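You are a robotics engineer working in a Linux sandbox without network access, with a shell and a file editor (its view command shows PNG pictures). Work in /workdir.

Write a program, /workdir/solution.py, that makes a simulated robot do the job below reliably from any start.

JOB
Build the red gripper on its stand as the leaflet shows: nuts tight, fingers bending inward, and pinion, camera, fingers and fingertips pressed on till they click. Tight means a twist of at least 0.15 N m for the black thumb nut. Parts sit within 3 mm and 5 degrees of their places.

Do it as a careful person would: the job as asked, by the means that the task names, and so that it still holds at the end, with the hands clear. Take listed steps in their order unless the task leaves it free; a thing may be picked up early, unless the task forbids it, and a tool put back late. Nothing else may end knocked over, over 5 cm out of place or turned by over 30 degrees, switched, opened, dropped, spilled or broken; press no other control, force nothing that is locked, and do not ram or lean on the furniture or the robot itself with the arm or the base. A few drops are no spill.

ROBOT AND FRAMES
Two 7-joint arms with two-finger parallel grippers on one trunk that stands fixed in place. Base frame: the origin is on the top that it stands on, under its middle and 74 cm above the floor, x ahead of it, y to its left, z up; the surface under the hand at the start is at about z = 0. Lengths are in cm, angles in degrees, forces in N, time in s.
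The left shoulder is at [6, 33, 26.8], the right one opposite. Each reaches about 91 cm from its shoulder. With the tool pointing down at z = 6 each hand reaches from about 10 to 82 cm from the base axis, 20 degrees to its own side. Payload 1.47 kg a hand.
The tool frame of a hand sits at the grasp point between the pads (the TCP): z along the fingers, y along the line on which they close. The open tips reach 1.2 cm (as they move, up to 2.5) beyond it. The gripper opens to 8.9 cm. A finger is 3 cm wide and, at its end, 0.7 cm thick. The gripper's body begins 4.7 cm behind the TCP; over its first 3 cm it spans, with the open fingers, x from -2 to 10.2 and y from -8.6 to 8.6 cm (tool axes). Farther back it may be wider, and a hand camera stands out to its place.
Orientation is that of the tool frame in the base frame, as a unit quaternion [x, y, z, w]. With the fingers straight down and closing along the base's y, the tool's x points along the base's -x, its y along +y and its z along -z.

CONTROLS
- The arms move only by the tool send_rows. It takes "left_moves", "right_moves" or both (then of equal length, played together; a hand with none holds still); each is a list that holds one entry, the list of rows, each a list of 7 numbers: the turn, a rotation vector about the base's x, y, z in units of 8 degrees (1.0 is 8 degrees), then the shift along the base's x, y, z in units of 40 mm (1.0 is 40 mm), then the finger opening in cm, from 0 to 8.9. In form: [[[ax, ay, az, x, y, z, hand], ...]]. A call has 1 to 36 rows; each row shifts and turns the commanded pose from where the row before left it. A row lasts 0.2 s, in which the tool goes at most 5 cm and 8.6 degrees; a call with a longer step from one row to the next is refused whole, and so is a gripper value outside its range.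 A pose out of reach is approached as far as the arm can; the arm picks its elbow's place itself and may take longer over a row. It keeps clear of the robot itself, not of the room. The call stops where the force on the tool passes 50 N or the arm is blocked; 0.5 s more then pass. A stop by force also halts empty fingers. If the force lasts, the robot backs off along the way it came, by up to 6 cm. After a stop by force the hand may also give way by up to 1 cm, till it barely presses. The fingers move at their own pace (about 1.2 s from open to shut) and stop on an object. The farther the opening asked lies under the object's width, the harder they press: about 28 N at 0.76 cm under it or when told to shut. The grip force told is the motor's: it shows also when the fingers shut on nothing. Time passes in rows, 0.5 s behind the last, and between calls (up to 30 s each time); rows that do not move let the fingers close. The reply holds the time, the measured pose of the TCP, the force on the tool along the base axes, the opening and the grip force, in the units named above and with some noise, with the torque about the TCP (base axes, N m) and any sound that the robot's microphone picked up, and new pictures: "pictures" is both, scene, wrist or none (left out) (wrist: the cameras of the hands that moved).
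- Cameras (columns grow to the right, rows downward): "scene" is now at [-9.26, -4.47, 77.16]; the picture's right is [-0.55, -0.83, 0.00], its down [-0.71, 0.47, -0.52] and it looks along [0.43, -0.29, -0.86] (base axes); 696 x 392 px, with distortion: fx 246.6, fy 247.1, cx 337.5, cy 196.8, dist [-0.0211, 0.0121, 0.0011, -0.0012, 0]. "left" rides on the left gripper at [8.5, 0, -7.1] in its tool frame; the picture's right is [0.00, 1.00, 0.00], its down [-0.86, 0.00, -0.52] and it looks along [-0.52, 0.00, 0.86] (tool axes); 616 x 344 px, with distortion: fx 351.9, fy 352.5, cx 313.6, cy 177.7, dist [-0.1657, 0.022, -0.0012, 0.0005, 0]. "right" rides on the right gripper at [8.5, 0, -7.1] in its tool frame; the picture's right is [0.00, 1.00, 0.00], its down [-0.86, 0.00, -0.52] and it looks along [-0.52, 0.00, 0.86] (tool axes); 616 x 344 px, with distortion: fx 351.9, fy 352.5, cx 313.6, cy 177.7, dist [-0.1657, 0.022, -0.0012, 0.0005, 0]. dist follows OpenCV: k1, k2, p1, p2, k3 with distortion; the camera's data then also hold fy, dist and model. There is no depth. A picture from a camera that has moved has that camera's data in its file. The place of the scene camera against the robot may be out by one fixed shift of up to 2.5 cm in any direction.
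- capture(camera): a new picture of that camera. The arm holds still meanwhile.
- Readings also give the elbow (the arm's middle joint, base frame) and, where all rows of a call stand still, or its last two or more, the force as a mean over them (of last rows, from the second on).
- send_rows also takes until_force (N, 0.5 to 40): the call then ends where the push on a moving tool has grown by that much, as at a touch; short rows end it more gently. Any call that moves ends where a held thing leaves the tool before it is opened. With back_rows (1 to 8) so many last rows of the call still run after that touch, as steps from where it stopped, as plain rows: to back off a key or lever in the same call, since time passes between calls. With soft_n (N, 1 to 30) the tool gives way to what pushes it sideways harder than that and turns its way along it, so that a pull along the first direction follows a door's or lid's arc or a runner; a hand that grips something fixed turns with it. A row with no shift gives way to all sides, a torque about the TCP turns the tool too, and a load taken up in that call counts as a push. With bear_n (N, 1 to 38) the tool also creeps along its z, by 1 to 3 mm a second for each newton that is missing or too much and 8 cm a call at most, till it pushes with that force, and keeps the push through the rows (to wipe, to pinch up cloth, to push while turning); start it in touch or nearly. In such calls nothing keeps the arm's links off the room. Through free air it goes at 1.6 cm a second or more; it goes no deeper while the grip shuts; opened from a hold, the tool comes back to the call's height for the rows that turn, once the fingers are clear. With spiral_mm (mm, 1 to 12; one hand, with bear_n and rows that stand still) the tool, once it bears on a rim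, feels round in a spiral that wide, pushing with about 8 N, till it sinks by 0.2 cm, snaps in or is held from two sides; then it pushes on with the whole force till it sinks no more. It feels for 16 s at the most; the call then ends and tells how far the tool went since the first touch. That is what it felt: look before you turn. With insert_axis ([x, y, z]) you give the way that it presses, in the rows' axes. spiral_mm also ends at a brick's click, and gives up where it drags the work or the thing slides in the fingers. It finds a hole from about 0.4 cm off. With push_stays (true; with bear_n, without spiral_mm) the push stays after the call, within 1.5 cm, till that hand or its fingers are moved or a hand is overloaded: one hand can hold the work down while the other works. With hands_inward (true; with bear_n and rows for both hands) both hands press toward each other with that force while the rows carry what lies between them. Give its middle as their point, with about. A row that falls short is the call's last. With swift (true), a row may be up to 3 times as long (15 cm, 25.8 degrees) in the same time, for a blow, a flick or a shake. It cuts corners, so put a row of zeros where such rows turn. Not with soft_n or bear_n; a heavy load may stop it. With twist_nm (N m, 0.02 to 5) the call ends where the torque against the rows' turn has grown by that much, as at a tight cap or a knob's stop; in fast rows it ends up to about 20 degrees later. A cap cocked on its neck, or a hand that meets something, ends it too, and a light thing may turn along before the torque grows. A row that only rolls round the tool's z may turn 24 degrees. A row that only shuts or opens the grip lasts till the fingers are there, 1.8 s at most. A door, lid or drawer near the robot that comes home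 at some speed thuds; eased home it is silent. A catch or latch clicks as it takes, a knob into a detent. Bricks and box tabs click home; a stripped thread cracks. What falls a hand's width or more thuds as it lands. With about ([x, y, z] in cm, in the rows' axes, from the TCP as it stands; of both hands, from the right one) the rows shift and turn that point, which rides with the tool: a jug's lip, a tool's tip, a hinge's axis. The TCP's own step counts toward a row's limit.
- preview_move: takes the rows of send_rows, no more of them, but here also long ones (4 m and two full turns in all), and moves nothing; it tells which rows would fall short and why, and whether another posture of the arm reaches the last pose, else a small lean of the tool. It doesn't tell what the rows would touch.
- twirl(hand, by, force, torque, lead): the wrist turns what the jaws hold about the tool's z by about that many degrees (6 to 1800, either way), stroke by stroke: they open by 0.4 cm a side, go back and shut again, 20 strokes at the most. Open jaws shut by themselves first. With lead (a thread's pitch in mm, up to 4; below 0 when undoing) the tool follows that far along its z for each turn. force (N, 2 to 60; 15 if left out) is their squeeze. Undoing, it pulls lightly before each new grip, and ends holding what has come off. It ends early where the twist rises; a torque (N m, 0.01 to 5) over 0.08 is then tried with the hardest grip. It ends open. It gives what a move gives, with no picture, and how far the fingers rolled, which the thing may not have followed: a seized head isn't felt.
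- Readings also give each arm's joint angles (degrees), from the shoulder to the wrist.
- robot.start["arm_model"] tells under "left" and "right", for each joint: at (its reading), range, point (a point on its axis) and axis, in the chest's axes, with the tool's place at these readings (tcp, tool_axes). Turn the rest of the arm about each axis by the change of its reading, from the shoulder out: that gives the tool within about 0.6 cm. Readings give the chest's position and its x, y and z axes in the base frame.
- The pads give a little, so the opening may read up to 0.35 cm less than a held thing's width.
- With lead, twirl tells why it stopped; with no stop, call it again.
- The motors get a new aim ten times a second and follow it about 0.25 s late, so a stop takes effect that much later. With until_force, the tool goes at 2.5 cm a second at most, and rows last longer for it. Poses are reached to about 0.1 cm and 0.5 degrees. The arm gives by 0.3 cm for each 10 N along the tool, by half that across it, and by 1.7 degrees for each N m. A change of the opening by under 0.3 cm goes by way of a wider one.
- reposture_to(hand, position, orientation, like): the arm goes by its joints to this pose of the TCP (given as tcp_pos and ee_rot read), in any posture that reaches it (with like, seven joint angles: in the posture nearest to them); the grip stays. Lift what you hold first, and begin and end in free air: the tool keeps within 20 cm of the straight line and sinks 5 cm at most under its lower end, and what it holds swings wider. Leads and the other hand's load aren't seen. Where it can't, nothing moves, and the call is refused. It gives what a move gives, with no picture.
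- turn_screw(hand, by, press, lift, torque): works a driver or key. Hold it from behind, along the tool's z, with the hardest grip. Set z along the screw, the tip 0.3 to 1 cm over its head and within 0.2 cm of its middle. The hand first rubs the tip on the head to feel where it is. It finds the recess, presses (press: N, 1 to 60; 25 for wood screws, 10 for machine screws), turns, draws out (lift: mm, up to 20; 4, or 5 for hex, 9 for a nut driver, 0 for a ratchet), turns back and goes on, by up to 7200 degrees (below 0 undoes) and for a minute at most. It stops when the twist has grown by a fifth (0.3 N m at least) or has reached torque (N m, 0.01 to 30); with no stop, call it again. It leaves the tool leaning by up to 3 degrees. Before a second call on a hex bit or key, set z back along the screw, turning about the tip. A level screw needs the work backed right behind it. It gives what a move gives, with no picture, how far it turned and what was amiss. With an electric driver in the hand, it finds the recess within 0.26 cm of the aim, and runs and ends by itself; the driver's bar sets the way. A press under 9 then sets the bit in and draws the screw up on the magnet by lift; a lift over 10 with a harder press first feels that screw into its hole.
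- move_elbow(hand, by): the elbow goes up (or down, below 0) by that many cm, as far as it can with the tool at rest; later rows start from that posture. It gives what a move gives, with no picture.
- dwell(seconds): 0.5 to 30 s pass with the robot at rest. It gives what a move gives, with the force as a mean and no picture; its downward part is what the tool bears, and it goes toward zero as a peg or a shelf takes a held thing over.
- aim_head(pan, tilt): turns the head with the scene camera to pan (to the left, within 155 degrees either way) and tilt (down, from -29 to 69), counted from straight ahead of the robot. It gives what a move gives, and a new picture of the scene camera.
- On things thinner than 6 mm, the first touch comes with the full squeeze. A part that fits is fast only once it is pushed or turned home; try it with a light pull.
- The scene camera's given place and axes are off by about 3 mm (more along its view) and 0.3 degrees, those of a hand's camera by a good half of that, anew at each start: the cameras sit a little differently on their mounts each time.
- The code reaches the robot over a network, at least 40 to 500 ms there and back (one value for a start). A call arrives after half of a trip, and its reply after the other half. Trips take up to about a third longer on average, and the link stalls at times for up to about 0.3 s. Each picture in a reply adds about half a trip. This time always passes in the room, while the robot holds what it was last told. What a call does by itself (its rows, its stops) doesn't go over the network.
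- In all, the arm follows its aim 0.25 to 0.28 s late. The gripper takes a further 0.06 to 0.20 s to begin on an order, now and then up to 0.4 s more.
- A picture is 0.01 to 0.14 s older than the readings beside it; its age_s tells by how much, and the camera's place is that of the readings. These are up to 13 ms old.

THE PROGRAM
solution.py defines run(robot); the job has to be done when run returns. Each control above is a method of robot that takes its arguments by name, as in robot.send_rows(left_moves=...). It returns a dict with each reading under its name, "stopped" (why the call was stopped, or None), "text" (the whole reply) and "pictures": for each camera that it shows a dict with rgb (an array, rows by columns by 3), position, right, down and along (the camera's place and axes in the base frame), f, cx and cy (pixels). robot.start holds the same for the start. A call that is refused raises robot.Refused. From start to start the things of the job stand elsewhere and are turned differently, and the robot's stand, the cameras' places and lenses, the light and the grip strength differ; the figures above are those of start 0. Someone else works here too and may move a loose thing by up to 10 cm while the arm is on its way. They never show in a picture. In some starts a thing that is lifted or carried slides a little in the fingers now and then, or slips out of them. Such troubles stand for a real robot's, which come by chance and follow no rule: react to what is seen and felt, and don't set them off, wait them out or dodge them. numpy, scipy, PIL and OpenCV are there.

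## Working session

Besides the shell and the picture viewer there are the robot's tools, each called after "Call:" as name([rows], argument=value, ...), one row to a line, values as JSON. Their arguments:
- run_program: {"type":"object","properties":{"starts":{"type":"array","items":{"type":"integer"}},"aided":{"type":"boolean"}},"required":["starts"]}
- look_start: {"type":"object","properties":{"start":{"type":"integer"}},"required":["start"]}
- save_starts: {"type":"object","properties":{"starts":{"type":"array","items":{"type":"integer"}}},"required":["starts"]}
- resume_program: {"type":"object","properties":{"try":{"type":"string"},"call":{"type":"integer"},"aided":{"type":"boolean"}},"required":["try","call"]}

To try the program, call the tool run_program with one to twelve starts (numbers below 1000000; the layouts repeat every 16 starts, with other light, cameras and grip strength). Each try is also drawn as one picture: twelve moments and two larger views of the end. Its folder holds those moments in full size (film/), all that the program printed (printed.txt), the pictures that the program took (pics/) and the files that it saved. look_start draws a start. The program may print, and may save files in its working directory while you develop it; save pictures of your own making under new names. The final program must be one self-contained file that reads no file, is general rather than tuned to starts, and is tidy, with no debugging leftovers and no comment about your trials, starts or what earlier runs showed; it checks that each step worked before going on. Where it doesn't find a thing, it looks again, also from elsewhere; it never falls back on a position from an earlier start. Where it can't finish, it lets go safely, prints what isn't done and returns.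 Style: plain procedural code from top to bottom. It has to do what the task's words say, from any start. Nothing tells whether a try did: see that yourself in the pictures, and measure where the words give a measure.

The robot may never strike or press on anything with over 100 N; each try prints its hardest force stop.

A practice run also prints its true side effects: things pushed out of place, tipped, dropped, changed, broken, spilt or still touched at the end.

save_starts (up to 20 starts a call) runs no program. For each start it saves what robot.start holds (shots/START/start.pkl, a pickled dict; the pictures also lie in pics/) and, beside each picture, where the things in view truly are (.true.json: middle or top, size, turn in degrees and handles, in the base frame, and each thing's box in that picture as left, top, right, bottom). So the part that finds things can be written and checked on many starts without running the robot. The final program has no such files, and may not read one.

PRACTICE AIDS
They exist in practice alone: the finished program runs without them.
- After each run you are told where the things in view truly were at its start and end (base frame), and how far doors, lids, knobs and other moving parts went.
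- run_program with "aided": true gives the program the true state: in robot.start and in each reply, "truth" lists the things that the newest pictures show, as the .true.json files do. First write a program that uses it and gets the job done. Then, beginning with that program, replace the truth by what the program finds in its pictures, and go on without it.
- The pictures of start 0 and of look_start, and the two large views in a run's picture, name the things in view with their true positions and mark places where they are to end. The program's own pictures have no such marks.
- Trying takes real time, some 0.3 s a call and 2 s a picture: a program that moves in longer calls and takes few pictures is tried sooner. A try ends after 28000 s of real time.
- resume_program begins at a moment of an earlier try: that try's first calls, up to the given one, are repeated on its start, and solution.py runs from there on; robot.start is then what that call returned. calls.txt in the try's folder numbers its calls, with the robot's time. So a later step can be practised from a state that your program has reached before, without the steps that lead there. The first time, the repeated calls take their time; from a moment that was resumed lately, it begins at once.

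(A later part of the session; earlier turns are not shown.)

Call:
run_program(starts=[38,47,23,26,28,29,32,33,34,35,36,37])

```text
start 38: the program ran to its end; ended at 603 s after 310 calls; force stops 0; side effects: none; picture: runs/023_start38/film.png
truly, at the start (base frame, cm): servo motor middle [15.6, -25.3, 2.5], turned 1.0 degrees; motor driver middle [21.3, -14.6, 1.6], turned 106.0 degrees; spacer sleeve middle [42.8, -18.2, 1.1], turned -10.0 degrees; spacer sleeve middle [21.2, -5.6, 1.1], turned 180.0 degrees; spacer sleeve middle [35.1, 10.8, 1.1], turned -138.0 degrees; spacer sleeve middle [7.0, -3.3, 1.1], turned 57.0 degrees; guide deck middle [33.0, -8.8, 0.8], turned -102.0 degrees; slotted cover middle [31.7, -44.8, 0.7], turned -121.0 degrees; toothed slider middle [20.9, 9.1, 1.6], turned -180.0 degrees; toothed slider middle [24.8, -66.1, 1.6], turned 116.0 degrees; black thumb nut middle [34.2, -67.0, 1.0], turned -26.0 degrees; black thumb nut middle [35.5, -58.2, 1.0], turned 127.0 degrees; black thumb nut middle [22.9, -57.4, 1.0], turned 38.0 degrees; black thumb nut middle [20.6, -38.5, 1.0], turned 142.0 degrees; brass pinion middle [18.0, -20.3, 0.5], turned -169.0 degrees; gripper finger middle [37.4, -26.0, 2.9], turned 136.0 degrees
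truly, at the end (base frame, cm): servo motor middle [29.3, -27.0, 4.9], turned -90.0 degrees; motor driver middle [29.4, -31.7, 4.0], turned -90.0 degrees; spacer sleeve middle [32.4, -34.2, 4.9], turned -121.0 degrees; spacer sleeve middle [26.2, -34.2, 4.9], turned 149.0 degrees; spacer sleeve middle [32.4, -21.9, 4.9], turned 138.0 degrees; spacer sleeve middle [26.2, -21.9, 4.9], turned 41.0 degrees; guide deck middle [31.0, -15.4, 3.0], turned -130.0 degrees; slotted cover middle [31.7, -44.8, 0.7], turned -121.0 degrees; toothed slider middle [20.9, 9.1, 1.6], turned -180.0 degrees; toothed slider middle [24.8, -66.1, 1.6], turned 116.0 degrees; black thumb nut middle [34.2, -67.0, 1.0], turned -26.0 degrees; black thumb nut middle [35.5, -58.2, 1.0], turned 127.0 degrees; black thumb nut middle [22.9, -57.4, 1.0], turned 38.0 degrees; black thumb nut middle [20.6, -38.5, 1.0], turned 142.0 degrees; brass pinion middle [18.0, -20.3, 0.5], turned -169.0 degrees; gripper finger middle [37.4, -26.0, 2.9], turned 136.0 degrees
Not done: these parts are not on the stand: deck, pinion, slider, slider, cover, nut, nut, nut, nut, camera, finger, finger, fingertip, fingertip

start 47: the program ran to its end; ended at 650 s after 363 calls; force stops 0; side effects: none; picture: runs/023_start47/film.png
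truly, at the start (base frame, cm): servo motor middle [29.6, 3.1, 2.5], turned 175.0 degrees; motor driver middle [35.3, 24.0, 1.6], turned -107.0 degrees; spacer sleeve middle [43.6, 25.4, 1.1], turned 99.0 degrees; spacer sleeve middle [47.1, 18.8, 1.1], turned 82.0 degrees; spacer sleeve middle [61.0, 43.0, 1.1], turned 159.0 degrees; spacer sleeve middle [13.3, 22.2, 1.1], turned 23.0 degrees; guide deck middle [35.6, 45.0, 0.8], turned 106.0 degrees; slotted cover middle [18.6, -25.2, 0.7], turned 18.0 degrees; toothed slider middle [47.9, 28.1, 1.6], turned -54.0 degrees; toothed slider middle [18.4, 17.1, 1.6], turned 68.0 degrees; black thumb nut middle [27.5, 32.0, 1.0], turned -27.0 degrees; black thumb nut middle [-6.9, -6.0, 1.0], turned 174.0 degrees; black thumb nut middle [31.3, 9.1, 1.0], turned 65.0 degrees; black thumb nut middle [8.4, -10.2, 1.0], turned -132.0 degrees; brass pinion middle [46.9, 37.9, 0.5], turned 129.0 degrees; gripper finger middle [46.3, 12.1, 2.9], turned -31.0 degrees
truly, at the end (base frame, cm): motor driver middle [26.7, 13.5, 4.0], turned -135.0 degrees; spacer sleeve middle [22.6, 13.8, 4.9], turned -86.0 degrees; spacer sleeve middle [27.0, 9.5, 4.9], turned 7.0 degrees; guide deck middle [29.2, 16.0, 6.8], turned 45.0 degrees; slotted cover middle [29.4, 17.2, 10.4], turned 46.0 degrees; toothed slider middle [28.7, 14.6, 8.2], turned 45.0 degrees; black thumb nut middle [27.5, 32.0, 1.0], turned -27.0 degrees; black thumb nut middle [-6.9, -6.0, 1.0], turned 174.0 degrees; black thumb nut middle [31.3, 9.1, 1.0], turned 65.0 degrees; black thumb nut middle [8.4, -10.2, 1.0], turned -132.0 degrees; brass pinion middle [29.3, 16.0, 7.1], turned 154.0 degrees; gripper finger middle [46.3, 12.1, 2.9], turned -31.0 degrees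; rubber fingertip middle [7.5, 12.7, 1.0], turned -121.0 degrees; gripper finger middle [13.9, -5.5, 2.9], turned 44.0 degrees; rubber fingertip middle [12.7, 12.1, 1.0], turned 71.0 degrees; palm camera middle [58.9, 31.6, 0.8], turned -2.0 degrees
Not done: these parts are not on the stand: cover, nut, nut, nut, nut, camera, finger, finger, fingertip, fingertip

start 23: the program ran to its end; ended at 403 s after 179 calls; force stops 0; side effects: none; picture: runs/023_start23/film.png
truly, at the start (base frame, cm): servo motor middle [17.8, 19.5, 2.5], turned 63.0 degrees; motor driver middle [31.2, 46.5, 1.6], turned -32.0 degrees; spacer sleeve middle [65.3, 22.7, 1.1], turned 146.0 degrees; spacer sleeve middle [20.7, 25.4, 1.1], turned -84.0 degrees; spacer sleeve middle [26.0, 29.5, 1.1], turned -98.0 degrees; spacer sleeve middle [42.1, 23.6, 1.1], turned 162.0 degrees; guide deck middle [51.9, 21.3, 0.8], turned -129.0 degrees; slotted cover middle [9.0, -16.6, 0.7], turned 50.0 degrees; toothed slider middle [39.7, 33.9, 1.6], turned -65.0 degrees; toothed slider middle [26.4, -18.6, 1.6], turned -42.0 degrees; black thumb nut middle [33.5, 1.4, 1.0], turned -169.0 degrees; black thumb nut middle [13.4, 10.5, 1.0], turned -27.0 degrees; black thumb nut middle [19.6, -12.3, 1.0], turned -39.0 degrees; black thumb nut middle [36.7, 10.4, 1.0], turned -127.0 degrees; brass pinion middle [43.6, 37.9, 0.5], turned -98.0 degrees; gripper finger middle [17.3, 7.1, 2.9], turned -117.0 degrees
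truly, at the end (base frame, cm): servo motor middle [21.6, 24.6, 2.0], turned -122.0 degrees; motor driver middle [26.7, 13.5, 4.0], turned -135.0 degrees; spacer sleeve middle [65.3, 22.7, 1.1], turned 146.0 degrees; spacer sleeve middle [21.8, 27.2, 1.1], turned -68.0 degrees; spacer sleeve middle [26.0, 29.5, 1.1], turned -98.0 degrees; spacer sleeve middle [42.1, 23.6, 1.1], turned 162.0 degrees; guide deck middle [51.9, 21.3, 0.8], turned -129.0 degrees; slotted cover middle [9.0, -16.6, 0.7], turned 50.0 degrees; toothed slider middle [39.7, 33.9, 1.6], turned -65.0 degrees; toothed slider middle [26.4, -18.6, 1.6], turned -42.0 degrees; black thumb nut middle [33.5, 1.4, 1.0], turned -169.0 degrees; black thumb nut middle [13.4, 10.5, 1.0], turned -27.0 degrees; black thumb nut middle [19.6, -12.3, 1.0], turned -39.0 degrees; black thumb nut middle [36.7, 10.4, 1.0], turned -127.0 degrees; brass pinion middle [43.6, 37.9, 0.5], turned -98.0 degrees; gripper finger middle [17.3, 7.1, 2.9], turned -117.0 degrees
Not done: these parts are not on the stand: servo, sleeve, sleeve, sleeve, sleeve, deck, pinion, slider, slider, cover, nut, nut, nut, nut, camera, finger, finger, fingertip, fingertip

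start 26: the program ran to its end; ended at 1635 s after 486 calls; force stops 0; side effects: gb nut1 tipped; gb nut1 was pushed out of place; picture: runs/023_start26/film.png
truly, at the start (base frame, cm): servo motor middle [20.4, 32.6, 2.5], turned -127.0 degrees; motor driver middle [24.1, 25.3, 1.6], turned -11.0 degrees; spacer sleeve middle [44.9, 25.4, 1.1], turned -33.0 degrees; spacer sleeve middle [40.5, 2.9, 1.1], turned 111.0 degrees; spacer sleeve middle [22.3, 18.7, 1.1], turned 101.0 degrees; spacer sleeve middle [53.3, 42.9, 1.1], turned -148.0 degrees; guide deck middle [32.2, 40.0, 0.8], turned -14.0 degrees; slotted cover middle [26.0, -1.4, 0.7], turned -79.0 degrees; toothed slider middle [49.7, 18.4, 1.6], turned -107.0 degrees; toothed slider middle [9.2, -6.6, 1.6], turned -21.0 degrees; black thumb nut middle [28.6, -18.7, 1.0], turned -141.0 degrees; black thumb nut middle [2.2, -12.0, 1.0], turned 77.0 degrees; black thumb nut middle [0.7, 20.2, 1.0], turned 19.0 degrees; black thumb nut middle [34.1, 11.0, 1.0], turned 1.0 degrees; brass pinion middle [52.6, 27.5, 0.5], turned -56.0 degrees; gripper finger middle [17.6, 13.8, 2.9], turned 26.0 degrees
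truly, at the end (base frame, cm): motor driver middle [26.6, 13.5, 4.0], turned 45.0 degrees; spacer sleeve middle [35.8, 18.3, 4.9], turned -97.0 degrees; spacer sleeve middle [22.6, 13.9, 4.9], turned 71.0 degrees; spacer sleeve middle [31.4, 22.7, 4.9], turned 112.0 degrees; spacer sleeve middle [27.1, 9.4, 4.9], turned -4.0 degrees; guide deck middle [29.2, 16.1, 6.8], turned -135.0 degrees; slotted cover middle [29.2, 16.1, 8.3], turned -135.0 degrees; toothed slider middle [28.7, 14.6, 8.1], turned 44.0 degrees; toothed slider middle [29.5, 17.3, 8.1], turned -135.0 degrees; black thumb nut middle [27.0, 9.5, 9.4], turned -165.0 degrees; black thumb nut middle [22.6, 13.9, 9.4], turned -12.0 degrees; black thumb nut middle [35.8, 18.2, 9.4], turned -145.0 degrees; black thumb nut middle [31.4, 22.6, 9.4], turned 77.0 degrees; gripper finger middle [26.9, 13.7, 11.4], turned 45.0 degrees; rubber fingertip middle [27.4, 14.3, 13.9], turned 45.0 degrees; gripper finger middle [31.4, 18.3, 11.4], turned -134.0 degrees
The gripper is built.

start 28: the program ran to its end; ended at 1778 s after 535 calls; force stops 0; side effects: none; picture: runs/023_start28/film.png
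truly, at the start (base frame, cm): servo motor middle [39.1, 33.9, 2.5], turned 140.0 degrees; motor driver middle [27.8, 27.9, 1.6], turned -172.0 degrees; spacer sleeve middle [38.5, 21.5, 1.1], turned 63.0 degrees; spacer sleeve middle [38.1, 7.0, 1.1], turned 8.0 degrees; spacer sleeve middle [34.0, 50.2, 1.1], turned 128.0 degrees; guide deck middle [14.1, 15.8, 0.8], turned 90.0 degrees; slotted cover middle [31.8, -7.9, 0.7], turned -130.0 degrees; toothed slider middle [30.7, 37.8, 1.6], turned 136.0 degrees; toothed slider middle [12.6, -18.7, 1.6], turned 101.0 degrees; black thumb nut middle [36.0, 16.6, 1.0], turned -160.0 degrees; black thumb nut middle [19.5, 3.5, 1.0], turned -46.0 degrees; black thumb nut middle [43.1, 4.7, 1.0], turned -24.0 degrees; black thumb nut middle [23.4, -28.2, 1.0], turned -16.0 degrees; gripper finger middle [35.7, -33.5, 2.9], turned 143.0 degrees; rubber fingertip middle [42.4, -10.8, 1.0], turned 123.0 degrees; gripper finger middle [42.0, -20.4, 2.9], turned 126.0 degrees
truly, at the end (base frame, cm): spacer sleeve middle [32.4, 5.8, 4.9], turned 23.0 degrees; spacer sleeve middle [32.4, 18.2, 4.9], turned -173.0 degrees; spacer sleeve middle [26.2, 18.2, 4.9], turned 96.0 degrees; guide deck middle [29.3, 12.0, 6.8], turned 90.0 degrees; slotted cover middle [29.3, 11.9, 8.3], turned -90.0 degrees; toothed slider middle [29.9, 10.7, 8.1], turned 89.0 degrees; toothed slider middle [28.7, 13.1, 8.1], turned -90.0 degrees; black thumb nut middle [32.4, 5.8, 9.4], turned 65.0 degrees; black thumb nut middle [26.2, 18.2, 9.4], turned -128.0 degrees; black thumb nut middle [32.4, 18.2, 9.4], turned 96.0 degrees; black thumb nut middle [26.2, 5.8, 9.4], turned -138.0 degrees; gripper finger middle [29.4, 15.1, 11.4], turned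 -90.0 degrees; rubber fingertip middle [29.2, 9.6, 13.9], turned 90.0 degrees; gripper finger middle [29.2, 8.8, 11.4], turned 88.0 degrees; rubber fingertip middle [29.4, 14.3, 13.9], turned 92.0 degrees; palm camera middle [29.3, 11.9, 9.2], turned 35.0 degrees
The gripper is built.

start 29: the program ran to its end; ended at 2892 s after 965 calls; force stops 0; side effects: none; picture: runs/023_start29/film.png
truly, at the start (base frame, cm): servo motor middle [22.5, -13.3, 2.5], turned -83.0 degrees; motor driver middle [38.7, -23.6, 1.6], turned 71.0 degrees; spacer sleeve middle [35.9, 9.3, 1.1], turned 152.0 degrees; spacer sleeve middle [19.5, -6.4, 1.1], turned 171.0 degrees; spacer sleeve middle [28.4, -16.9, 1.1], turned 90.0 degrees; spacer sleeve middle [13.8, -12.9, 1.1], turned -3.0 degrees; guide deck middle [35.0, -8.0, 0.8], turned -89.0 degrees; slotted cover middle [40.2, -48.8, 0.7], turned -85.0 degrees; toothed slider middle [10.6, -5.8, 1.6], turned 63.0 degrees; toothed slider middle [27.1, -57.7, 1.6], turned 166.0 degrees; black thumb nut middle [13.1, -22.9, 1.0], turned -115.0 degrees; black thumb nut middle [20.7, -48.9, 1.0], turned -53.0 degrees; black thumb nut middle [41.8, -35.0, 1.0], turned 60.0 degrees; black thumb nut middle [28.4, -48.3, 1.0], turned -103.0 degrees; brass pinion middle [17.7, -23.7, 0.5], turned -69.0 degrees; gripper finger middle [34.9, -61.8, 2.9], turned -26.0 degrees
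truly, at the end (base frame, cm): spacer sleeve middle [32.4, -34.2, 4.9], turned -45.0 degrees; guide deck middle [29.2, -28.0, 6.8], turned -90.0 degrees; slotted cover middle [29.3, -28.0, 8.3], turned -90.0 degrees; black thumb nut middle [26.2, -21.8, 9.4], turned -119.0 degrees; black thumb nut middle [32.4, -21.8, 9.4], turned -15.0 degrees; black thumb nut middle [32.4, -34.2, 9.4], turned 12.0 degrees; black thumb nut middle [26.2, -34.2, 9.4], turned 176.0 degrees; gripper finger middle [29.3, -31.2, 11.4], turned 89.0 degrees; rubber fingertip middle [44.4, -48.4, 1.0], turned 37.0 degrees; gripper finger middle [29.3, -24.8, 11.4], turned -90.0 degrees; rubber fingertip middle [29.3, -25.6, 13.9], turned 89.0 degrees; palm camera middle [29.3, -28.0, 9.2], turned 26.0 degrees; folded orange t-shirt middle [-18.5, 95.0, 3.1], turned 1.0 degrees; folded orange t-shirt middle [-18.9, 95.3, 1.0], turned -1.0 degrees
Not done: these parts are not on the stand: fingertip

start 32: the program ran to its end; ended at 1385 s after 446 calls; force stops 0; side effects: none; picture: runs/023_start32/film.png
truly, at the start (base frame, cm): servo motor middle [19.5, -9.5, 2.5], turned -153.0 degrees; motor driver middle [21.5, -25.8, 1.6], turned 85.0 degrees; spacer sleeve middle [9.6, -46.5, 1.1], turned 87.0 degrees; spacer sleeve middle [37.4, -14.5, 1.1], turned -113.0 degrees; spacer sleeve middle [17.0, -25.0, 1.1], turned 29.0 degrees; spacer sleeve middle [22.5, -42.8, 1.1], turned 40.0 degrees; guide deck middle [36.5, -24.6, 0.8], turned -79.0 degrees; slotted cover middle [29.6, -90.4, 0.7], turned -5.0 degrees; toothed slider middle [21.9, -31.7, 1.6], turned 37.0 degrees; toothed slider middle [43.5, -71.9, 1.6], turned 148.0 degrees; black thumb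 nut middle [36.0, -55.4, 1.0], turned -125.0 degrees; black thumb nut middle [19.8, -72.2, 1.0], turned 57.0 degrees; black thumb nut middle [39.0, -40.5, 1.0], turned 45.0 degrees; black thumb nut middle [10.4, -42.2, 1.0], turned -1.0 degrees; brass pinion middle [31.1, -7.0, 0.5], turned 81.0 degrees; gripper finger middle [20.4, -57.9, 2.9], turned -70.0 degrees
truly, at the end (base frame, cm): servo motor middle [29.2, -47.0, 4.9], turned -90.0 degrees; motor driver middle [29.3, -51.6, 4.0], turned 90.0 degrees; spacer sleeve middle [26.2, -54.3, 4.9], turned 93.0 degrees; spacer sleeve middle [26.2, -41.8, 4.9], turned 0.0 degrees; spacer sleeve middle [32.4, -54.2, 4.9], turned 18.0 degrees; guide deck middle [29.3, -48.0, 6.8], turned -90.0 degrees; slotted cover middle [29.3, -48.0, 8.3], turned -90.0 degrees; black thumb nut middle [32.4, -54.2, 9.4], turned -174.0 degrees; black thumb nut middle [26.2, -54.2, 9.4], turned 110.0 degrees; black thumb nut middle [32.4, -41.8, 9.4], turned 71.0 degrees; black thumb nut middle [26.2, -41.8, 9.4], turned -134.0 degrees; brass pinion middle [29.2, -48.0, 7.1], turned -25.0 degrees; gripper finger middle [29.3, -44.8, 11.4], turned -90.0 degrees; rubber fingertip middle [29.3, -45.6, 13.9], turned 91.0 degrees; gripper finger middle [29.2, -51.2, 11.4], turned 90.0 degrees; rubber fingertip middle [29.2, -50.4, 13.9], turned 91.0 degrees
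The gripper is built.

start 33: the program ran to its end; ended at 1736 s after 461 calls; force stops 0; side effects: none; picture: runs/023_start33/film.png
truly, at the start (base frame, cm): servo motor middle [19.5, -12.6, 2.5], turned 179.0 degrees; motor driver middle [20.9, 35.7, 1.6], turned -88.0 degrees; spacer sleeve middle [7.4, 20.4, 1.1], turned 151.0 degrees; spacer sleeve middle [12.1, 18.1, 1.1], turned -71.0 degrees; spacer sleeve middle [30.7, 26.1, 1.1], turned -50.0 degrees; guide deck middle [38.4, 31.5, 0.8], turned -80.0 degrees; slotted cover middle [32.1, -3.8, 0.7], turned 179.0 degrees; toothed slider middle [24.4, 29.9, 1.6], turned 94.0 degrees; toothed slider middle [28.6, -22.1, 1.6], turned 70.0 degrees; black thumb nut middle [12.5, 23.5, 1.0], turned -150.0 degrees; black thumb nut middle [28.0, -16.0, 1.0], turned 85.0 degrees; black thumb nut middle [19.1, 6.0, 1.0], turned -164.0 degrees; black thumb nut middle [23.5, -27.6, 1.0], turned -173.0 degrees; brass pinion middle [39.1, 16.6, 0.5], turned 148.0 degrees; gripper finger middle [11.9, 6.8, 2.9], turned -147.0 degrees; rubber fingertip middle [16.7, 13.5, 1.0], turned -179.0 degrees
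truly, at the end (base frame, cm): spacer sleeve middle [32.5, 18.2, 4.9], turned -47.0 degrees; spacer sleeve middle [32.4, 5.8, 4.9], turned -166.0 degrees; guide deck middle [29.3, 11.9, 6.8], turned -90.0 degrees; slotted cover middle [29.3, 11.9, 8.3], turned -90.0 degrees; toothed slider middle [29.9, 10.8, 8.1], turned 90.0 degrees; black thumb nut middle [32.4, 18.2, 9.4], turned 67.0 degrees; black thumb nut middle [26.2, 18.2, 9.4], turned -157.0 degrees; black thumb nut middle [32.4, 5.8, 9.4], turned -125.0 degrees; black thumb nut middle [26.2, 5.8, 9.4], turned 69.0 degrees; gripper finger middle [29.2, 8.8, 11.4], turned 90.0 degrees; rubber fingertip middle [29.2, 9.6, 13.9], turned 89.0 degrees; gripper finger middle [29.3, 15.3, 11.4], turned -90.0 degrees; rubber fingertip middle [29.3, 14.5, 13.9], turned -91.0 degrees; palm camera middle [29.3, 11.9, 9.2], turned 102.0 degrees
The gripper is built.

start 34: the program ran to its end; ended at 1554 s after 526 calls; force stops 0; side effects: none; picture: runs/023_start34/film.png
truly, at the start (base frame, cm): servo motor middle [41.0, 7.0, 2.5], turned -159.0 degrees; motor driver middle [53.9, 37.5, 1.6], turned -63.0 degrees; spacer sleeve middle [24.4, 21.8, 1.1], turned -92.0 degrees; spacer sleeve middle [19.4, 11.1, 1.1], turned -27.0 degrees; spacer sleeve middle [15.2, 24.3, 1.1], turned 101.0 degrees; spacer sleeve middle [29.6, 25.2, 1.1], turned 125.0 degrees; guide deck middle [40.4, 21.8, 0.8], turned -79.0 degrees; slotted cover middle [36.1, -6.3, 0.7], turned -70.0 degrees; toothed slider middle [20.9, 34.0, 1.6], turned -60.0 degrees; toothed slider middle [15.4, 1.9, 1.6], turned -150.0 degrees; black thumb nut middle [14.4, 8.7, 1.0], turned 172.0 degrees; black thumb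 nut middle [31.2, -22.2, 1.0], turned 93.0 degrees; black thumb nut middle [24.3, -17.3, 1.0], turned -20.0 degrees; black thumb nut middle [22.9, -4.8, 1.0], turned 102.0 degrees; gripper finger middle [10.0, -12.7, 2.9], turned -160.0 degrees; rubber fingertip middle [23.0, -12.4, 1.0], turned 174.0 degrees
truly, at the end (base frame, cm): spacer sleeve middle [32.4, 18.2, 4.9], turned -29.0 degrees; spacer sleeve middle [32.3, 5.8, 4.9], turned 64.0 degrees; guide deck middle [29.3, 11.9, 6.8], turned -90.0 degrees; slotted cover middle [29.3, 12.0, 8.3], turned -90.0 degrees; black thumb nut middle [32.4, 18.2, 9.4], turned -11.0 degrees; black thumb nut middle [26.2, 5.8, 9.4], turned -15.0 degrees; black thumb nut middle [26.2, 18.2, 9.4], turned 132.0 degrees; black thumb nut middle [32.4, 5.8, 9.4], turned 79.0 degrees; gripper finger middle [29.4, 8.8, 11.4], turned 90.0 degrees; rubber fingertip middle [29.4, 9.6, 13.9], turned -90.0 degrees; gripper finger middle [29.4, 15.2, 11.4], turned -89.0 degrees; rubber fingertip middle [29.4, 14.4, 13.9], turned 92.0 degrees; palm camera middle [29.3, 12.0, 9.2], turned -128.0 degrees
The gripper is built.

start 35: the program ran to its end; ended at 2147 s after 605 calls; force stops 0; side effects: none; picture: runs/023_start35/film.png
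truly, at the start (base frame, cm): servo motor middle [17.1, -24.9, 2.5], turned -86.0 degrees; motor driver middle [11.3, -12.4, 1.6], turned -15.0 degrees; spacer sleeve middle [38.1, -20.7, 1.1], turned 86.0 degrees; spacer sleeve middle [38.4, -24.2, 1.1], turned -17.0 degrees; spacer sleeve middle [45.2, -8.9, 1.1], turned -109.0 degrees; spacer sleeve middle [13.9, -19.8, 1.1], turned -123.0 degrees; guide deck middle [37.0, -10.3, 0.8], turned -86.0 degrees; slotted cover middle [32.7, -45.2, 0.7], turned -9.0 degrees; toothed slider middle [21.4, 12.5, 1.6], turned -46.0 degrees; toothed slider middle [49.2, -65.9, 1.6], turned 131.0 degrees; black thumb nut middle [23.2, -34.0, 1.0], turned 65.0 degrees; black thumb nut middle [24.9, -17.7, 1.0], turned -86.0 degrees; black thumb nut middle [28.8, -62.5, 1.0], turned 139.0 degrees; brass pinion middle [18.4, -17.6, 0.5], turned -164.0 degrees; gripper finger middle [7.1, -21.3, 2.9], turned -93.0 degrees; rubber fingertip middle [28.6, -15.0, 1.0], turned 10.0 degrees
truly, at the end (base frame, cm): servo motor middle [29.3, -27.1, 4.9], turned -90.0 degrees; motor driver middle [29.3, -31.6, 4.0], turned -90.0 degrees; spacer sleeve middle [26.2, -21.8, 4.9], turned -165.0 degrees; spacer sleeve middle [26.2, -34.3, 4.9], turned 91.0 degrees; guide deck middle [29.3, -28.0, 6.8], turned -90.0 degrees; slotted cover middle [29.3, -28.0, 8.3], turned 90.0 degrees; toothed slider middle [28.7, -26.8, 8.1], turned -90.0 degrees; black thumb nut middle [26.2, -34.2, 9.4], turned 34.0 degrees; black thumb nut middle [32.4, -21.8, 9.4], turned -92.0 degrees; black thumb nut middle [32.4, -34.2, 9.4], turned 99.0 degrees; black thumb nut middle [26.2, -21.8, 9.4], turned -7.0 degrees; brass pinion middle [29.3,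 -28.1, 7.1], turned -167.0 degrees; gripper finger middle [29.4, -31.1, 11.4], turned 91.0 degrees; rubber fingertip middle [29.4, -25.6, 13.9], turned -89.0 degrees; gripper finger middle [29.4, -24.8, 11.4], turned -90.0 degrees; rubber fingertip middle [29.3, -30.4, 13.9], turned 92.0 degrees
The gripper is built.

start 36: the program ran to its end; ended at 1501 s after 461 calls; force stops 0; side effects: none; picture: runs/023_start36/film.png
truly, at the start (base frame, cm): servo motor middle [20.9, -0.3, 2.5], turned -135.0 degrees; motor driver middle [39.4, 46.0, 1.6], turned -92.0 degrees; spacer sleeve middle [23.4, 54.9, 1.1], turned 82.0 degrees; spacer sleeve middle [38.8, 17.6, 1.1], turned -47.0 degrees; spacer sleeve middle [29.2, 29.9, 1.1], turned -62.0 degrees; spacer sleeve middle [26.0, 37.0, 1.1], turned -22.0 degrees; guide deck middle [2.4, 48.2, 0.8], turned -116.0 degrees; slotted cover middle [36.2, -1.0, 0.7], turned -79.0 degrees; toothed slider middle [22.3, 44.7, 1.6], turned 148.0 degrees; toothed slider middle [43.5, -14.4, 1.6], turned -29.0 degrees; black thumb nut middle [34.3, 26.9, 1.0], turned 77.0 degrees; black thumb nut middle [11.7, -10.1, 1.0], turned 14.0 degrees; black thumb nut middle [32.2, -17.5, 1.0], turned -39.0 degrees; black thumb nut middle [18.3, -13.7, 1.0], turned 125.0 degrees; brass pinion middle [38.3, 28.6, 0.5], turned 179.0 degrees; gripper finger middle [17.1, 10.5, 2.9], turned 109.0 degrees
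truly, at the end (base frame, cm): spacer sleeve middle [27.4, 10.8, 4.9], turned 169.0 degrees; spacer sleeve middle [21.3, 10.8, 4.9], turned -44.0 degrees; guide deck middle [24.3, 17.0, 6.8], turned 90.0 degrees; slotted cover middle [24.3, 17.0, 8.3], turned -90.0 degrees; black thumb nut middle [27.4, 10.8, 9.4], turned 87.0 degrees; black thumb nut middle [21.2, 10.8, 9.4], turned -86.0 degrees; black thumb nut middle [21.2, 23.2, 9.4], turned -37.0 degrees; black thumb nut middle [27.4, 23.2, 9.4], turned -93.0 degrees; gripper finger middle [24.4, 20.1, 11.4], turned -91.0 degrees; rubber fingertip middle [24.4, 19.3, 13.9], turned -90.0 degrees; gripper finger middle [24.3, 13.9, 11.4], turned 90.0 degrees; rubber fingertip middle [24.3, 14.7, 13.9], turned -90.0 degrees; palm camera middle [24.3, 17.0, 9.2], turned -145.0 degrees
The gripper is built.

start 37: the program ran to its end; ended at 1555 s after 455 calls; force stops 0; side effects: none; picture: runs/023_start37/film.png
truly, at the start (base frame, cm): servo motor middle [47.1, 57.0, 2.5], turned 152.0 degrees; motor driver middle [50.5, 48.9, 1.6], turned 43.0 degrees; spacer sleeve middle [35.1, 27.8, 1.1], turned 84.0 degrees; spacer sleeve middle [34.6, 44.8, 1.1], turned -6.0 degrees; spacer sleeve middle [21.9, 26.1, 1.1], turned -110.0 degrees; spacer sleeve middle [26.4, 22.5, 1.1], turned -105.0 degrees; guide deck middle [47.2, 26.8, 0.8], turned -148.0 degrees; slotted cover middle [15.4, 6.4, 0.7], turned -146.0 degrees; toothed slider middle [55.6, 39.7, 1.6], turned 82.0 degrees; toothed slider middle [4.1, 15.0, 1.6], turned 52.0 degrees; black thumb nut middle [5.5, -16.0, 1.0], turned -26.0 degrees; black thumb nut middle [34.3, 0.5, 1.0], turned 82.0 degrees; black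 thumb nut middle [21.6, 17.5, 1.0], turned -177.0 degrees; black thumb nut middle [6.3, -8.1, 1.0], turned -110.0 degrees; brass pinion middle [39.7, 16.2, 0.5], turned 37.0 degrees; gripper finger middle [28.4, 28.6, 2.9], turned -175.0 degrees
truly, at the end (base frame, cm): motor driver middle [26.7, 13.4, 4.0], turned 45.0 degrees; spacer sleeve middle [22.7, 13.8, 4.9], turned -165.0 degrees; spacer sleeve middle [27.1, 9.5, 4.9], turned -67.0 degrees; guide deck middle [29.2, 16.1, 6.8], turned -135.0 degrees; slotted cover middle [29.2, 16.0, 8.3], turned -135.0 degrees; toothed slider middle [28.8, 14.7, 8.1], turned 44.0 degrees; black thumb nut middle [22.6, 13.9, 9.4], turned -2.0 degrees; black thumb nut middle [35.8, 18.2, 9.4], turned 57.0 degrees; black thumb nut middle [31.4, 22.6, 9.4], turned 96.0 degrees; black thumb nut middle [27.0, 9.5, 9.4], turned 166.0 degrees; gripper finger middle [26.9, 13.8, 11.4], turned 43.0 degrees; rubber fingertip middle [30.8, 17.7, 13.9], turned -137.0 degrees; gripper finger middle [31.4, 18.3, 11.4], turned -135.0 degrees; rubber fingertip middle [27.5, 14.3, 13.9], turned 42.0 degrees; palm camera middle [29.2, 16.0, 9.2], turned -165.0 degrees
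The gripper is built.
```

```bash
cd /workdir; cat dev/lg.sh; dev/lg.sh 023_start38 6 7 60; echo; dev/lg.sh 023_start47 10 11 60; echo; dev/lg.sh 023_start23 1 2 80
```

```text
#!/bin/bash
# lg.sh run from to [max]
awk "/STEP $2 /{p=1} /STEP $3 /{p=0} p" /workdir/runs/$1/log.txt | grep -v "  stand \|settled\|  off \|  load \|  grip \|STOP send_rows stopped in row 2" | sed -E 's/\((left|right) joints allow[^]]*\]//; s/stopped in row 2.*//; s/\{.stopped.*//; s/the (left|right) tool went since the first touch/went/' | cut -c1-170 | head -${4:-60}
386 #195 === STEP 6 deck cpu 51.849
386 #195 fetch deck right [32.979 -8.935] 0.000 1.277 (0 0 0 0 0) [ 42   5   0 152   0  23 -36] True 4.493 4.000
391 #198   seen (([32.989 -8.935] 0.926 0.726 0.000))
395 #199   down False [ 0.036 -0.006 -0.015]
399 #202 bring [ 29.304 -28.148  14.654] [ 12 -34   0 173   0  41 -77] 2.325 1.958
408 #208   sink 4 [0.024 0.023 0.741] (-0.500 -0.700 0.800) (0.060 0.060 -0.010) True 
413 #209   spiral [-0.046  0.083  0.621]   went: [-0.14, 0.04, -0.06] 
416 #211 SLID False [-0.001  0.    -0.532  0.     0.298 -0.   ] 0.590
422 #212 set down deck [30. -8.  0.] 0.000 [ 46   2   0 154  -1  24 -13] -4.057 -19.685
430 #216   down True [-0.012  0.092  0.042]
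433 #218 fetch deck right [30. -8.] 0.000 1.300 (0 0 0 0 0) [ 46   3   0 154   0  23 -14] True 4.019 4.000
435 #221   seen (([30.   -7.93] 0.925 0.748 0.000))
440 #222   down False [-0.015 -0.071 -0.   ]
444 #225 bring [ 29.243 -28.143  14.694] [ 12 -35   0 173  -1  41 -77] 2.346 1.960
447 #227 STOP reposture_to stopped (right hand): the held thing left the tool; the commanded pose is now the measured one
447 #227 LOST deck [ 29.265 -27.941  14.68 ]
447 #227   peer deck [ 29.265 -27.941   0.   ] False
451 #230   peer deck [30.   -7.93  0.  ] True
451 #230   peer deck [ 29.265 -27.941   0.   ] False
454 #232   peer deck [ 29.265 -36.941   0.   ] True
458 #234   peer deck [ 38.265 -27.941   0.   ] True
461 #236   peer deck [ 20.265 -27.941   0.   ] True
464 #238   peer deck [ 29.265 -18.941   0.   ] True
467 #240   peer deck [21.   -7.93  0.  ] True
471 #242   peer deck [39.   -7.93  0.  ] True
475 #244   peer deck [30.   -7.93  0.  ] True
478 #246   peer deck [ 31.926 -14.689   0.   ] True
482 #248   peer deck [30.    1.07  0.  ] True
482 #248   peer deck [ 29.265 -27.941   0.   ] False
489 #250   peer deck [ 29.265 -36.941   0.   ] True
491 #252   peer deck [ 38.265 -27.941   0.   ] True
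497 #255   peer deck [ 20.265 -27.941   0.   ] True
603 #310 END

372 #210 === STEP 10 cover cpu 42.812
372 #210 fetch cover left [ 18.381 -25.063] 0.000 1.231 (0 0 0 0 0) [78 39  0 97  0 44 96] True 14.251 0.252
378 #213   seen (([ 18.577 -25.089] 0.898 0.811 0.000))
383 #214   down False [ 0.028 -0.028  0.028]
387 #217 bring [28.888 15.911 14.696] [ 37 -24   0 164   0  41  82] 2.689 0.479
390 #220 SLID False [ 0.055  0.     0.024 -0.    24.72   0.   ] 0.487
396 #221 set down cover [46. 28.  0.] 0.000 [ -3  18   0 130  28  49  36] -3.934 -17.917
406 #225   down True [ 0.02   0.055 -0.042]
409 #227 fetch cover left [46. 28.] 0.000 1.300 (0 0 0 0 0) [  7  11   0 143   0  26  67] True 5.919 4.000
412 #230   seen (([46.023 28.082] 0.886 0.847 0.000))
416 #231   down False [ 0.021 -0.013  0.028]
420 #234 bring [29.189 16.271 14.704] [ 36 -24   0 163   0  41  80] 2.653 0.480
422 #237 SLID False [ 0.043  0.    -0.38   0.    -0.047 -0.   ] 0.716
428 #238 set down cover [46. 28.  0.] 0.000 [  7  10   0 143   0  27  97] -3.853 -17.837
437 #242   down True [ 0.058  0.02  -0.003]
441 #244 fetch cover left [46. 28.] 0.000 1.300 (0 0 0 0 0) [  7  11   0 143   0  26  97] True 5.691 4.000
443 #247   seen (([46.061 28.061] 0.866 0.806 0.000))
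448 #248   down False [-0.007  0.017  0.008]
451 #251 bring [29.213 16.218 14.672] [ 36 -24   0 163   0  41  81] 2.739 0.451
454 #253 STOP reposture_to stopped (left hand): the held thing left the tool; the commanded pose is now the measured one
454 #253 LOST cover [29.215 16.188 14.66 ]
454 #253   peer cover [29.215 16.188  0.   ] False
458 #256   peer cover [46.061 28.061  0.   ] True
458 #256   peer cover [29.215 16.188  0.   ] False
465 #258   peer cover [20.215 16.188  0.   ] True
467 #260   peer cover [29.215  7.188  0.   ] True
469 #262   peer cover [29.215 25.188  0.   ] True
473 #264   peer cover [38.215 16.188  0.   ] True
476 #266   peer cover [37.061 28.061  0.   ] True
478 #268   peer cover [46.061 19.061  0.   ] True
480 #270   peer cover [46.061 37.061  0.   ] True
482 #272   peer cover [46.061 28.061  0.   ] True
485 #274   peer cover [55.061 28.061  0.   ] True
485 #274   peer cover [29.215 16.188  0.   ] False
491 #276   peer cover [20.215 16.188  0.   ] True
495 #278   peer cover [34.25  7.25  0.  ] True
498 #280   peer cover [29.215  7.188  0.   ] True
547 #308 REFUSED reposture_to it found no way there; nothing moved
549 #309 REFUSED reposture_to it found no way there; nothing moved
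550 #310 REFUSED reposture_to it found no way there; nothing moved
551 #311 REFUSED reposture_to it found no way there; nothing moved
551 #310   no way left [ 80  -1   0 118   0  63 164] [ 93  13   0 103  -5  81 164] 3
552 #312 REFUSED reposture_to it found no way there; nothing moved
553 #313 REFUSED reposture_to it found no way there; nothing moved
561 #316   no way left [148 -63   1 172   2  53  -2] [ 75 -33   0 158   0  37   0] 0
561 #316   no way left [148 -63   1 172   2  53  -2] [ 60 -63   0 172   0  53   0] 0
561 #316   no way left [148 -63   1 172   2  53  -2] [ 60 -33   0 158   0  37   0] 0
561 #316   no way left [148 -63   1 172   2  53  -2] [ 90 -11   0 140   0  33   0] 0
561 #316   no way left [148 -63   1 172   2  53  -2] [ 45 -63   0 172   0  53   0] 0
593 #327   no way right [  42  -25   -2  144    4   78 -165] [ 146  -25    0  144    5   78 -166] 0
593 #327   no way right [  42  -25   -2  144    4   78 -165] [ 140  -17    0  140   20   62 -110] 0
593 #327   no way right [  42  -25   -2  144    4   78 -165] [ 131  -25    0  144    5   78 -166] 0
593 #327   no way right [  42  -25   -2  144    4   78 -165] [160 -17   0 140 -20  62 110] 0
611 #330   no way right [159 -40   5 156 -16  68 109] [ 20 -21   0  79   0 122   0] 0
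611 #330   no way right [159 -40   5 156 -16  68 109] [ 30 -21   0  79   0 122   0] 0
611 #330   no way right [159 -40   5 156 -16  68 109] [ 40 -21   0  79   0 122   0] 0
611 #330   no way right [159 -40   5 156 -16  68 109] [ 50 -21   0  79   0 122   0] 0
611 #330   no way right [159 -40   5 156 -16  68 109] [30 -3  0 99  0 84  0] 0
611 #330   no way right [159 -40   5 156 -16  68 109] [ 20 -32   0 125   0  88   0] 0
611 #330   no way right [159 -40   5 156 -16  68 109] [60 -3  0 99  0 84  0] 0

129 #58 === STEP 1 servo cpu 30.139
129 #58 fetch servo right [17.61  19.511] 0.000 1.183 (0 180 0 0 0) [ 78  28   0 112   0  40  15] True 11.370 1.935
146 #67 calibrate right 3 [ 0.129  0.134  0.063 -0.115 -0.01  -0.015 -0.143  0.045  0.24 ] 0.717 [29.108 15.913 -0.007]
151 #70   seen (([17.854 19.399] 0.700 0.717 -0.000))
156 #71   down False [-0.002 -0.007  0.019]
160 #74 STOP send_rows stopped in row 7 (right hand): the held thing left the tool; the commanded pose is now the measured one
160 #74 LOST servo [17.922 19.47  11.431]
166 #77   peer servo [17.922 19.47   0.   ] True
166 #77   peer servo [26.922 19.47   0.   ] False
169 #79   peer servo [17.922 10.47   0.   ] True
169 #79   no way right [  68    9    4  119    9   62 -144] [-100  -21    0   79    0  122    0] 0
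182 #84   peer servo [17.922 28.47   0.   ] True
184 #86   peer servo [17.922 19.47   0.   ] True
191 #89   peer servo [ 8.922 19.47   0.   ] True
199 #92   peer servo [21.926 23.706  0.   ] True
203 #94   peer servo [51.885 21.299  0.   ] True
203 #94   peer servo [26.922 19.47   0.   ] False
206 #96   peer servo [17.922 10.47   0.   ] True
210 #98   peer servo [67.25 30.75  0.  ] True
215 #100   peer servo [20. 52.  1.] True
218 #102   peer servo [17.922 28.47   0.   ] True
223 #105   peer servo [-7.  1.  1.] True
226 #107   peer servo [17.922 19.47   0.   ] True
237 #112   peer servo [ 8.922 19.47   0.   ] True
262 #126   no way right [ 48   2   5 120 -20  62 108] [150 -39   0 156 -19  69 112] 0
269 #128   no way right [ 88 -39   1 156 -18  69 112] [135 -33   0 157   0  37   0] 0
269 #128   no way right [ 88 -39   1 156 -18  69 112] [150 -33   0 157   0  37   0] 0
269 #128   no way right [ 88 -39   1 156 -18  69 112] [145 -17   0 140 -20  62 110] 0
269 #128   no way right [ 88 -39   1 156 -18  69 112] [143   2   0 121 -20  62 108] 0
269 #128   no way right [ 88 -39   1 156 -18  69 112] [142  20   0  97 -20  67 105] 0
269 #128   no way right [ 88 -39   1 156 -18  69 112] [135 -11   0 140   0  33   0] 0
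269 #128   no way right [ 88 -39   1 156 -18  69 112] [150 -11   0 140   0  33   0] 0
309 #140   no way right [  27  -25   -1  144    5   78 -166] [-105  -39    0  156   19   69 -112] 0
309 #140   no way right [  27  -25   -1  144    5   78 -166] [-90 -63   0 172   0  53   0] 0
309 #140   no way right [  27  -25   -1  144    5   78 -166] [-100  -21    0   79    0  122    0] 0
403 #179 END
```

```bash
cd /workdir && grep -E "^(199|200|201|202|204|205|206|207|208|209|210|212|216|222|223|225|227) " runs/023_start38/texts.txt | sed -E 's/left_[a-z_ ]*: [^|]*\|//g; s/chest[^|]*\|//g; s/head pan[^|]*\|?//; s/right_(elbow|ee_rot)[^|]*\|//g' | cut -c1-520; awk "/STEP 6 /{p=1} /STEP 7 /{p=0} p" runs/023_start38/log.txt | head -40
```

```text
199 send_rows {'until_force': 5} time: 395.1 |         right_tcp_pos: [33.03, -8.87, 2.53] |  right_wrist_force: [0.5, -0.3, 0.9] | right_torque: [0.02, -0.01, 0.0] | right_gripper_width: 7.23 | right_grasp_force: 0.1 | right_joint angles: [39.7, 5.1, 2.0, 151.4, -1.0, 23.5, -35.4] |  right joints allow a turn about the tool's z of: [210.0, -140.0] |   
200 send_rows {} time: 396.6 |          right_tcp_pos: [33.02, -8.87, 2.53] |  right_wrist_force: [-0.1, -0.2, 0.3] | right_mean force: [-0.11, 0.16, 0.07] | right_torque: [0.04, 0.0, -0.03] | right_gripper_width: 5.01 | right_grasp_force: 27.6 | right_joint angles: [39.7, 5.1, 2.0, 151.4, -1.0, 23.5, -35.4] |  right joints allow a turn about the tool's z of: [210.0, -140.0] |   
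202 send_rows {} time: 398.8 |         right_tcp_pos: [33.02, -8.85, 9.57] |  right_wrist_force: [0.6, 0.9, -1.2] | right_torque: [0.01, 0.06, 0.0] | right_gripper_width: 5.01 | right_grasp_force: 28.1 | right_joint angles: [39.4, -7.3, 2.5, 149.4, 0.2, 37.8, -36.3] |  right joints allow a turn about the tool's z of: [210.0, -140.0] |   
204 reposture_to {'hand': 'right'} time: 401.8 |         right_tcp_pos: [29.29, -28.14, 14.72] |  right_wrist_force: [0.2, 0.8, -1.7] | right_torque: [-0.01, 0.0, 0.03] | right_gripper_width: 5.01 | right_grasp_force: 27.6 | right_joint angles: [12.7, -44.9, -0.7, 167.5, -0.9, 57.1, -76.9] |    
206 reposture_to {'hand': 'right'} time: 403.0 |         right_tcp_pos: [29.31, -28.11, 12.54] |  right_wrist_force: [0.0, -0.1, -2.2] | right_torque: [-0.03, 0.03, 0.02] | right_gripper_width: 5.01 | right_grasp_force: 27.6 | right_joint angles: [12.8, -42.0, -0.8, 169.9, -1.1, 51.8, -76.8] |    
208 send_rows {'until_force': 4} time: 407.9 |         right_tcp_pos: [29.28, -28.06, 9.25] |  right_wrist_force: [-0.5, -0.7, 0.8] | right_torque: [0.06, 0.06, -0.01] | right_gripper_width: 5.01 | right_grasp_force: 28.3 | right_joint angles: [13.0, -36.0, -1.2, 172.9, -1.1, 42.8, -76.8] |  right joints allow a turn about the tool's z of: [290.0, -140.0] |    stopped in row 20 (right hand): the force on the tool changed by as much as was asked; the commanded pose now lies on the row's line, as far along as the too
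209 send_rows {'bear_n': 10, 'spiral_mm': 3, 'insert_axis': [0, 0, -1]} time: 413.3 |          right_tcp_pos: [29.21, -28.0, 9.13] |  right_wrist_force: [-1.4, -0.2, 1.4] | right_mean force: [-1.22, -1.49, 6.53] | right_torque: [-0.06, 0.05, -0.01] | right_gripper_width: 5.01 | right_grasp_force: 28.2 | right_joint angles: [13.2, -36.1, -1.1, 173.1, -1.5, 42.6, -76.7] |  right joints allow a turn about the tool's z of: [270.0, -140.0] | the right tool went since the first touch: [-0.14, 0.04, -0.06] |    stopped in
210 send_rows {} time: 415.7 |         right_tcp_pos: [29.2, -28.06, 14.54] |  right_wrist_force: [-0.9, -0.3, 0.0] | right_torque: [-0.02, 0.01, 0.02] | right_gripper_width: 5.01 | right_grasp_force: 28.1 | right_joint angles: [13.4, -45.1, -1.3, 167.9, -1.4, 56.8, -76.8] |  right joints allow a turn about the tool's z of: [300.0, -160.0] |   
212 send_rows {} time: 421.7 |         right_tcp_pos: [29.16, -28.03, 16.69] |  right_wrist_force: [0.1, -0.5, -0.4] | right_torque: [0.0, 0.01, 0.0] | right_gripper_width: 5.01 | right_grasp_force: 27.7 | right_joint angles: [13.6, -47.3, -1.2, 165.3, -1.4, 61.6, -76.7] |  right joints allow a turn about the tool's z of: [300.0, -160.0] |   
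216 send_rows {'until_force': 5} time: 430.1 |         right_tcp_pos: [29.96, -7.86, 3.11] |  right_wrist_force: [0.3, 0.3, 0.6] | right_torque: [0.09, -0.04, 0.01] | right_gripper_width: 5.01 | right_grasp_force: 27.9 | right_joint angles: [45.6, 1.7, 0.8, 154.2, -0.6, 24.2, -12.9] |  right joints allow a turn about the tool's z of: [180.0, -160.0] |    stopped in row 19 (right hand): the force on the tool changed by as much as was asked; the commanded pose now lies on the row's line, as far along as the tool got
222 send_rows {'until_force': 5} time: 439.9 |         right_tcp_pos: [29.99, -7.93, 2.54] |  right_wrist_force: [0.0, -0.3, 0.0] | right_torque: [-0.01, 0.02, -0.02] | right_gripper_width: 7.22 | right_grasp_force: 0.1 | right_joint angles: [44.8, 3.0, 1.5, 154.2, -0.7, 23.0, -12.9] |  right joints allow a turn about the tool's z of: [190.0, -160.0] |   
223 send_rows {} time: 441.3 |          right_tcp_pos: [30.0, -7.92, 2.56] |  right_wrist_force: [-0.1, -0.2, 0.7] | right_mean force: [-0.1, -0.03, -0.09] | right_torque: [-0.04, 0.09, 0.01] | right_gripper_width: 4.99 | right_grasp_force: 27.5 | right_joint angles: [44.8, 3.0, 1.5, 154.2, -0.7, 23.0, -12.9] |  right joints allow a turn about the tool's z of: [190.0, -160.0] |   
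225 send_rows {} time: 443.5 |         right_tcp_pos: [29.99, -7.8, 9.57] |  right_wrist_force: [0.9, 0.3, -1.8] | right_torque: [0.04, 0.0, -0.01] | right_gripper_width: 4.99 | right_grasp_force: 27.8 | right_joint angles: [44.6, -10.0, 1.9, 152.1, 0.2, 38.0, -13.5] |  right joints allow a turn about the tool's z of: [190.0, -170.0] |   
227 reposture_to {'hand': 'right'} time: 446.9 |         right_tcp_pos: [29.27, -27.87, 14.74] |  right_wrist_force: [-0.6, 0.2, -0.5] | right_torque: [0.01, -0.04, 0.0] | right_gripper_width: 3.54 | right_grasp_force: 0.1 | right_joint angles: [13.3, -45.0, -1.0, 167.5, -0.8, 57.1, -76.8] |     stopped (right hand): the held thing left the tool; the commanded pose is now the measured one
386 #195 === STEP 6 deck cpu 51.849
386 #195 fetch deck right [32.979 -8.935] 0.000 1.277 (0 0 0 0 0) [ 42   5   0 152   0  23 -36] True 4.493 4.000
391 #198   seen (([32.989 -8.935] 0.926 0.726 0.000))
395 #199   down False [ 0.036 -0.006 -0.015]
397 #200   grip 5.010 27.600 (-0.100 -0.200 0.300)
397 #201   load deck [-0.052  0.013  0.     0.     0.     0.145] 0.665
399 #202 bring [ 29.304 -28.148  14.654] [ 12 -34   0 173   0  41 -77] 2.325 1.958
402 #205   stand [ 29.319 -28.112   0.001] [ 0.009 -0.005  0.001 -0.001 -0.001  0.057] 0.741
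402 #205   load deck [0.006 0.    0.    0.    0.    0.   ] 0.640
403 #207   stand [ 29.271 -28.109  -0.001] [-0.003 -0.048 -0.001 -0.    -0.    -0.026] 0.841
403 #207   load deck [0.006 0.    0.    0.    0.    0.   ] 0.626
408 #208   sink 4 [0.024 0.023 0.741] (-0.500 -0.700 0.800) (0.060 0.060 -0.010) True 
413 #209 STOP send_rows stopped in row 2 (right hand): it sank and bears again, or is held from two sides; the commanded pose is now the measured one
413 #209   spiral [-0.046  0.083  0.621]  (right joints allow a turn about the tool's z of: [270.0, -140.0] the right tool went since the first touch: [-0.14, 0.04, -0.06] stopped in row 2 (right hand): it sank and bears again, or is held from two sides; the commanded pose is now the measured one)
416 #211   stand [ 29.266 -28.096  -0.   ] [-0.013 -0.005 -0.    -0.    -0.001 -0.007] 0.736
416 #211   load deck [-0.081 -0.    -0.    -0.    -0.    -0.   ] 0.189
416 #211 SLID False [-0.001  0.    -0.532  0.     0.298 -0.   ] 0.590
422 #212 set down deck [30. -8.  0.] 0.000 [ 46   2   0 154  -1  24 -13] -4.057 -19.685
425 #215   load deck [-0.001  0.    -0.     0.     0.    -0.   ] 0.634
430 #216   down True [-0.012  0.092  0.042]
433 #218 fetch deck right [30. -8.] 0.000 1.300 (0 0 0 0 0) [ 46   3   0 154   0  23 -14] True 4.019 4.000
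435 #221   seen (([30.   -7.93] 0.925 0.748 0.000))
440 #222   down False [-0.015 -0.071 -0.   ]
441 #223   grip 4.990 27.500 (-0.100 -0.200 0.700)
441 #224   load deck [-0.057  0.016  0.     0.     0.    -0.031] 0.652
444 #225 bring [ 29.243 -28.143  14.694] [ 12 -35   0 173  -1  41 -77] 2.346 1.960
447 #227 STOP reposture_to stopped (right hand): the held thing left the tool; the commanded pose is now the measured one
447 #227 LOST deck [ 29.265 -27.941  14.68 ]
447 #227   peer deck [ 29.265 -27.941   0.   ] False
451 #230   peer deck [30.   -7.93  0.  ] True
451 #230   peer deck [ 29.265 -27.941   0.   ] False
454 #232   peer deck [ 29.265 -36.941   0.   ] True
458 #234   peer deck [ 38.265 -27.941   0.   ] True
461 #236   peer deck [ 20.265 -27.941   0.   ] True
464 #238   peer deck [ 29.265 -18.941   0.   ] True
467 #240   peer deck [21.   -7.93  0.  ] True
471 #242   peer deck [39.   -7.93  0.  ] True
475 #244   peer deck [30.   -7.93  0.  ] True
478 #246   peer deck [ 31.926 -14.689   0.   ] True
482 #248   peer deck [30.    1.07  0.  ] True
```

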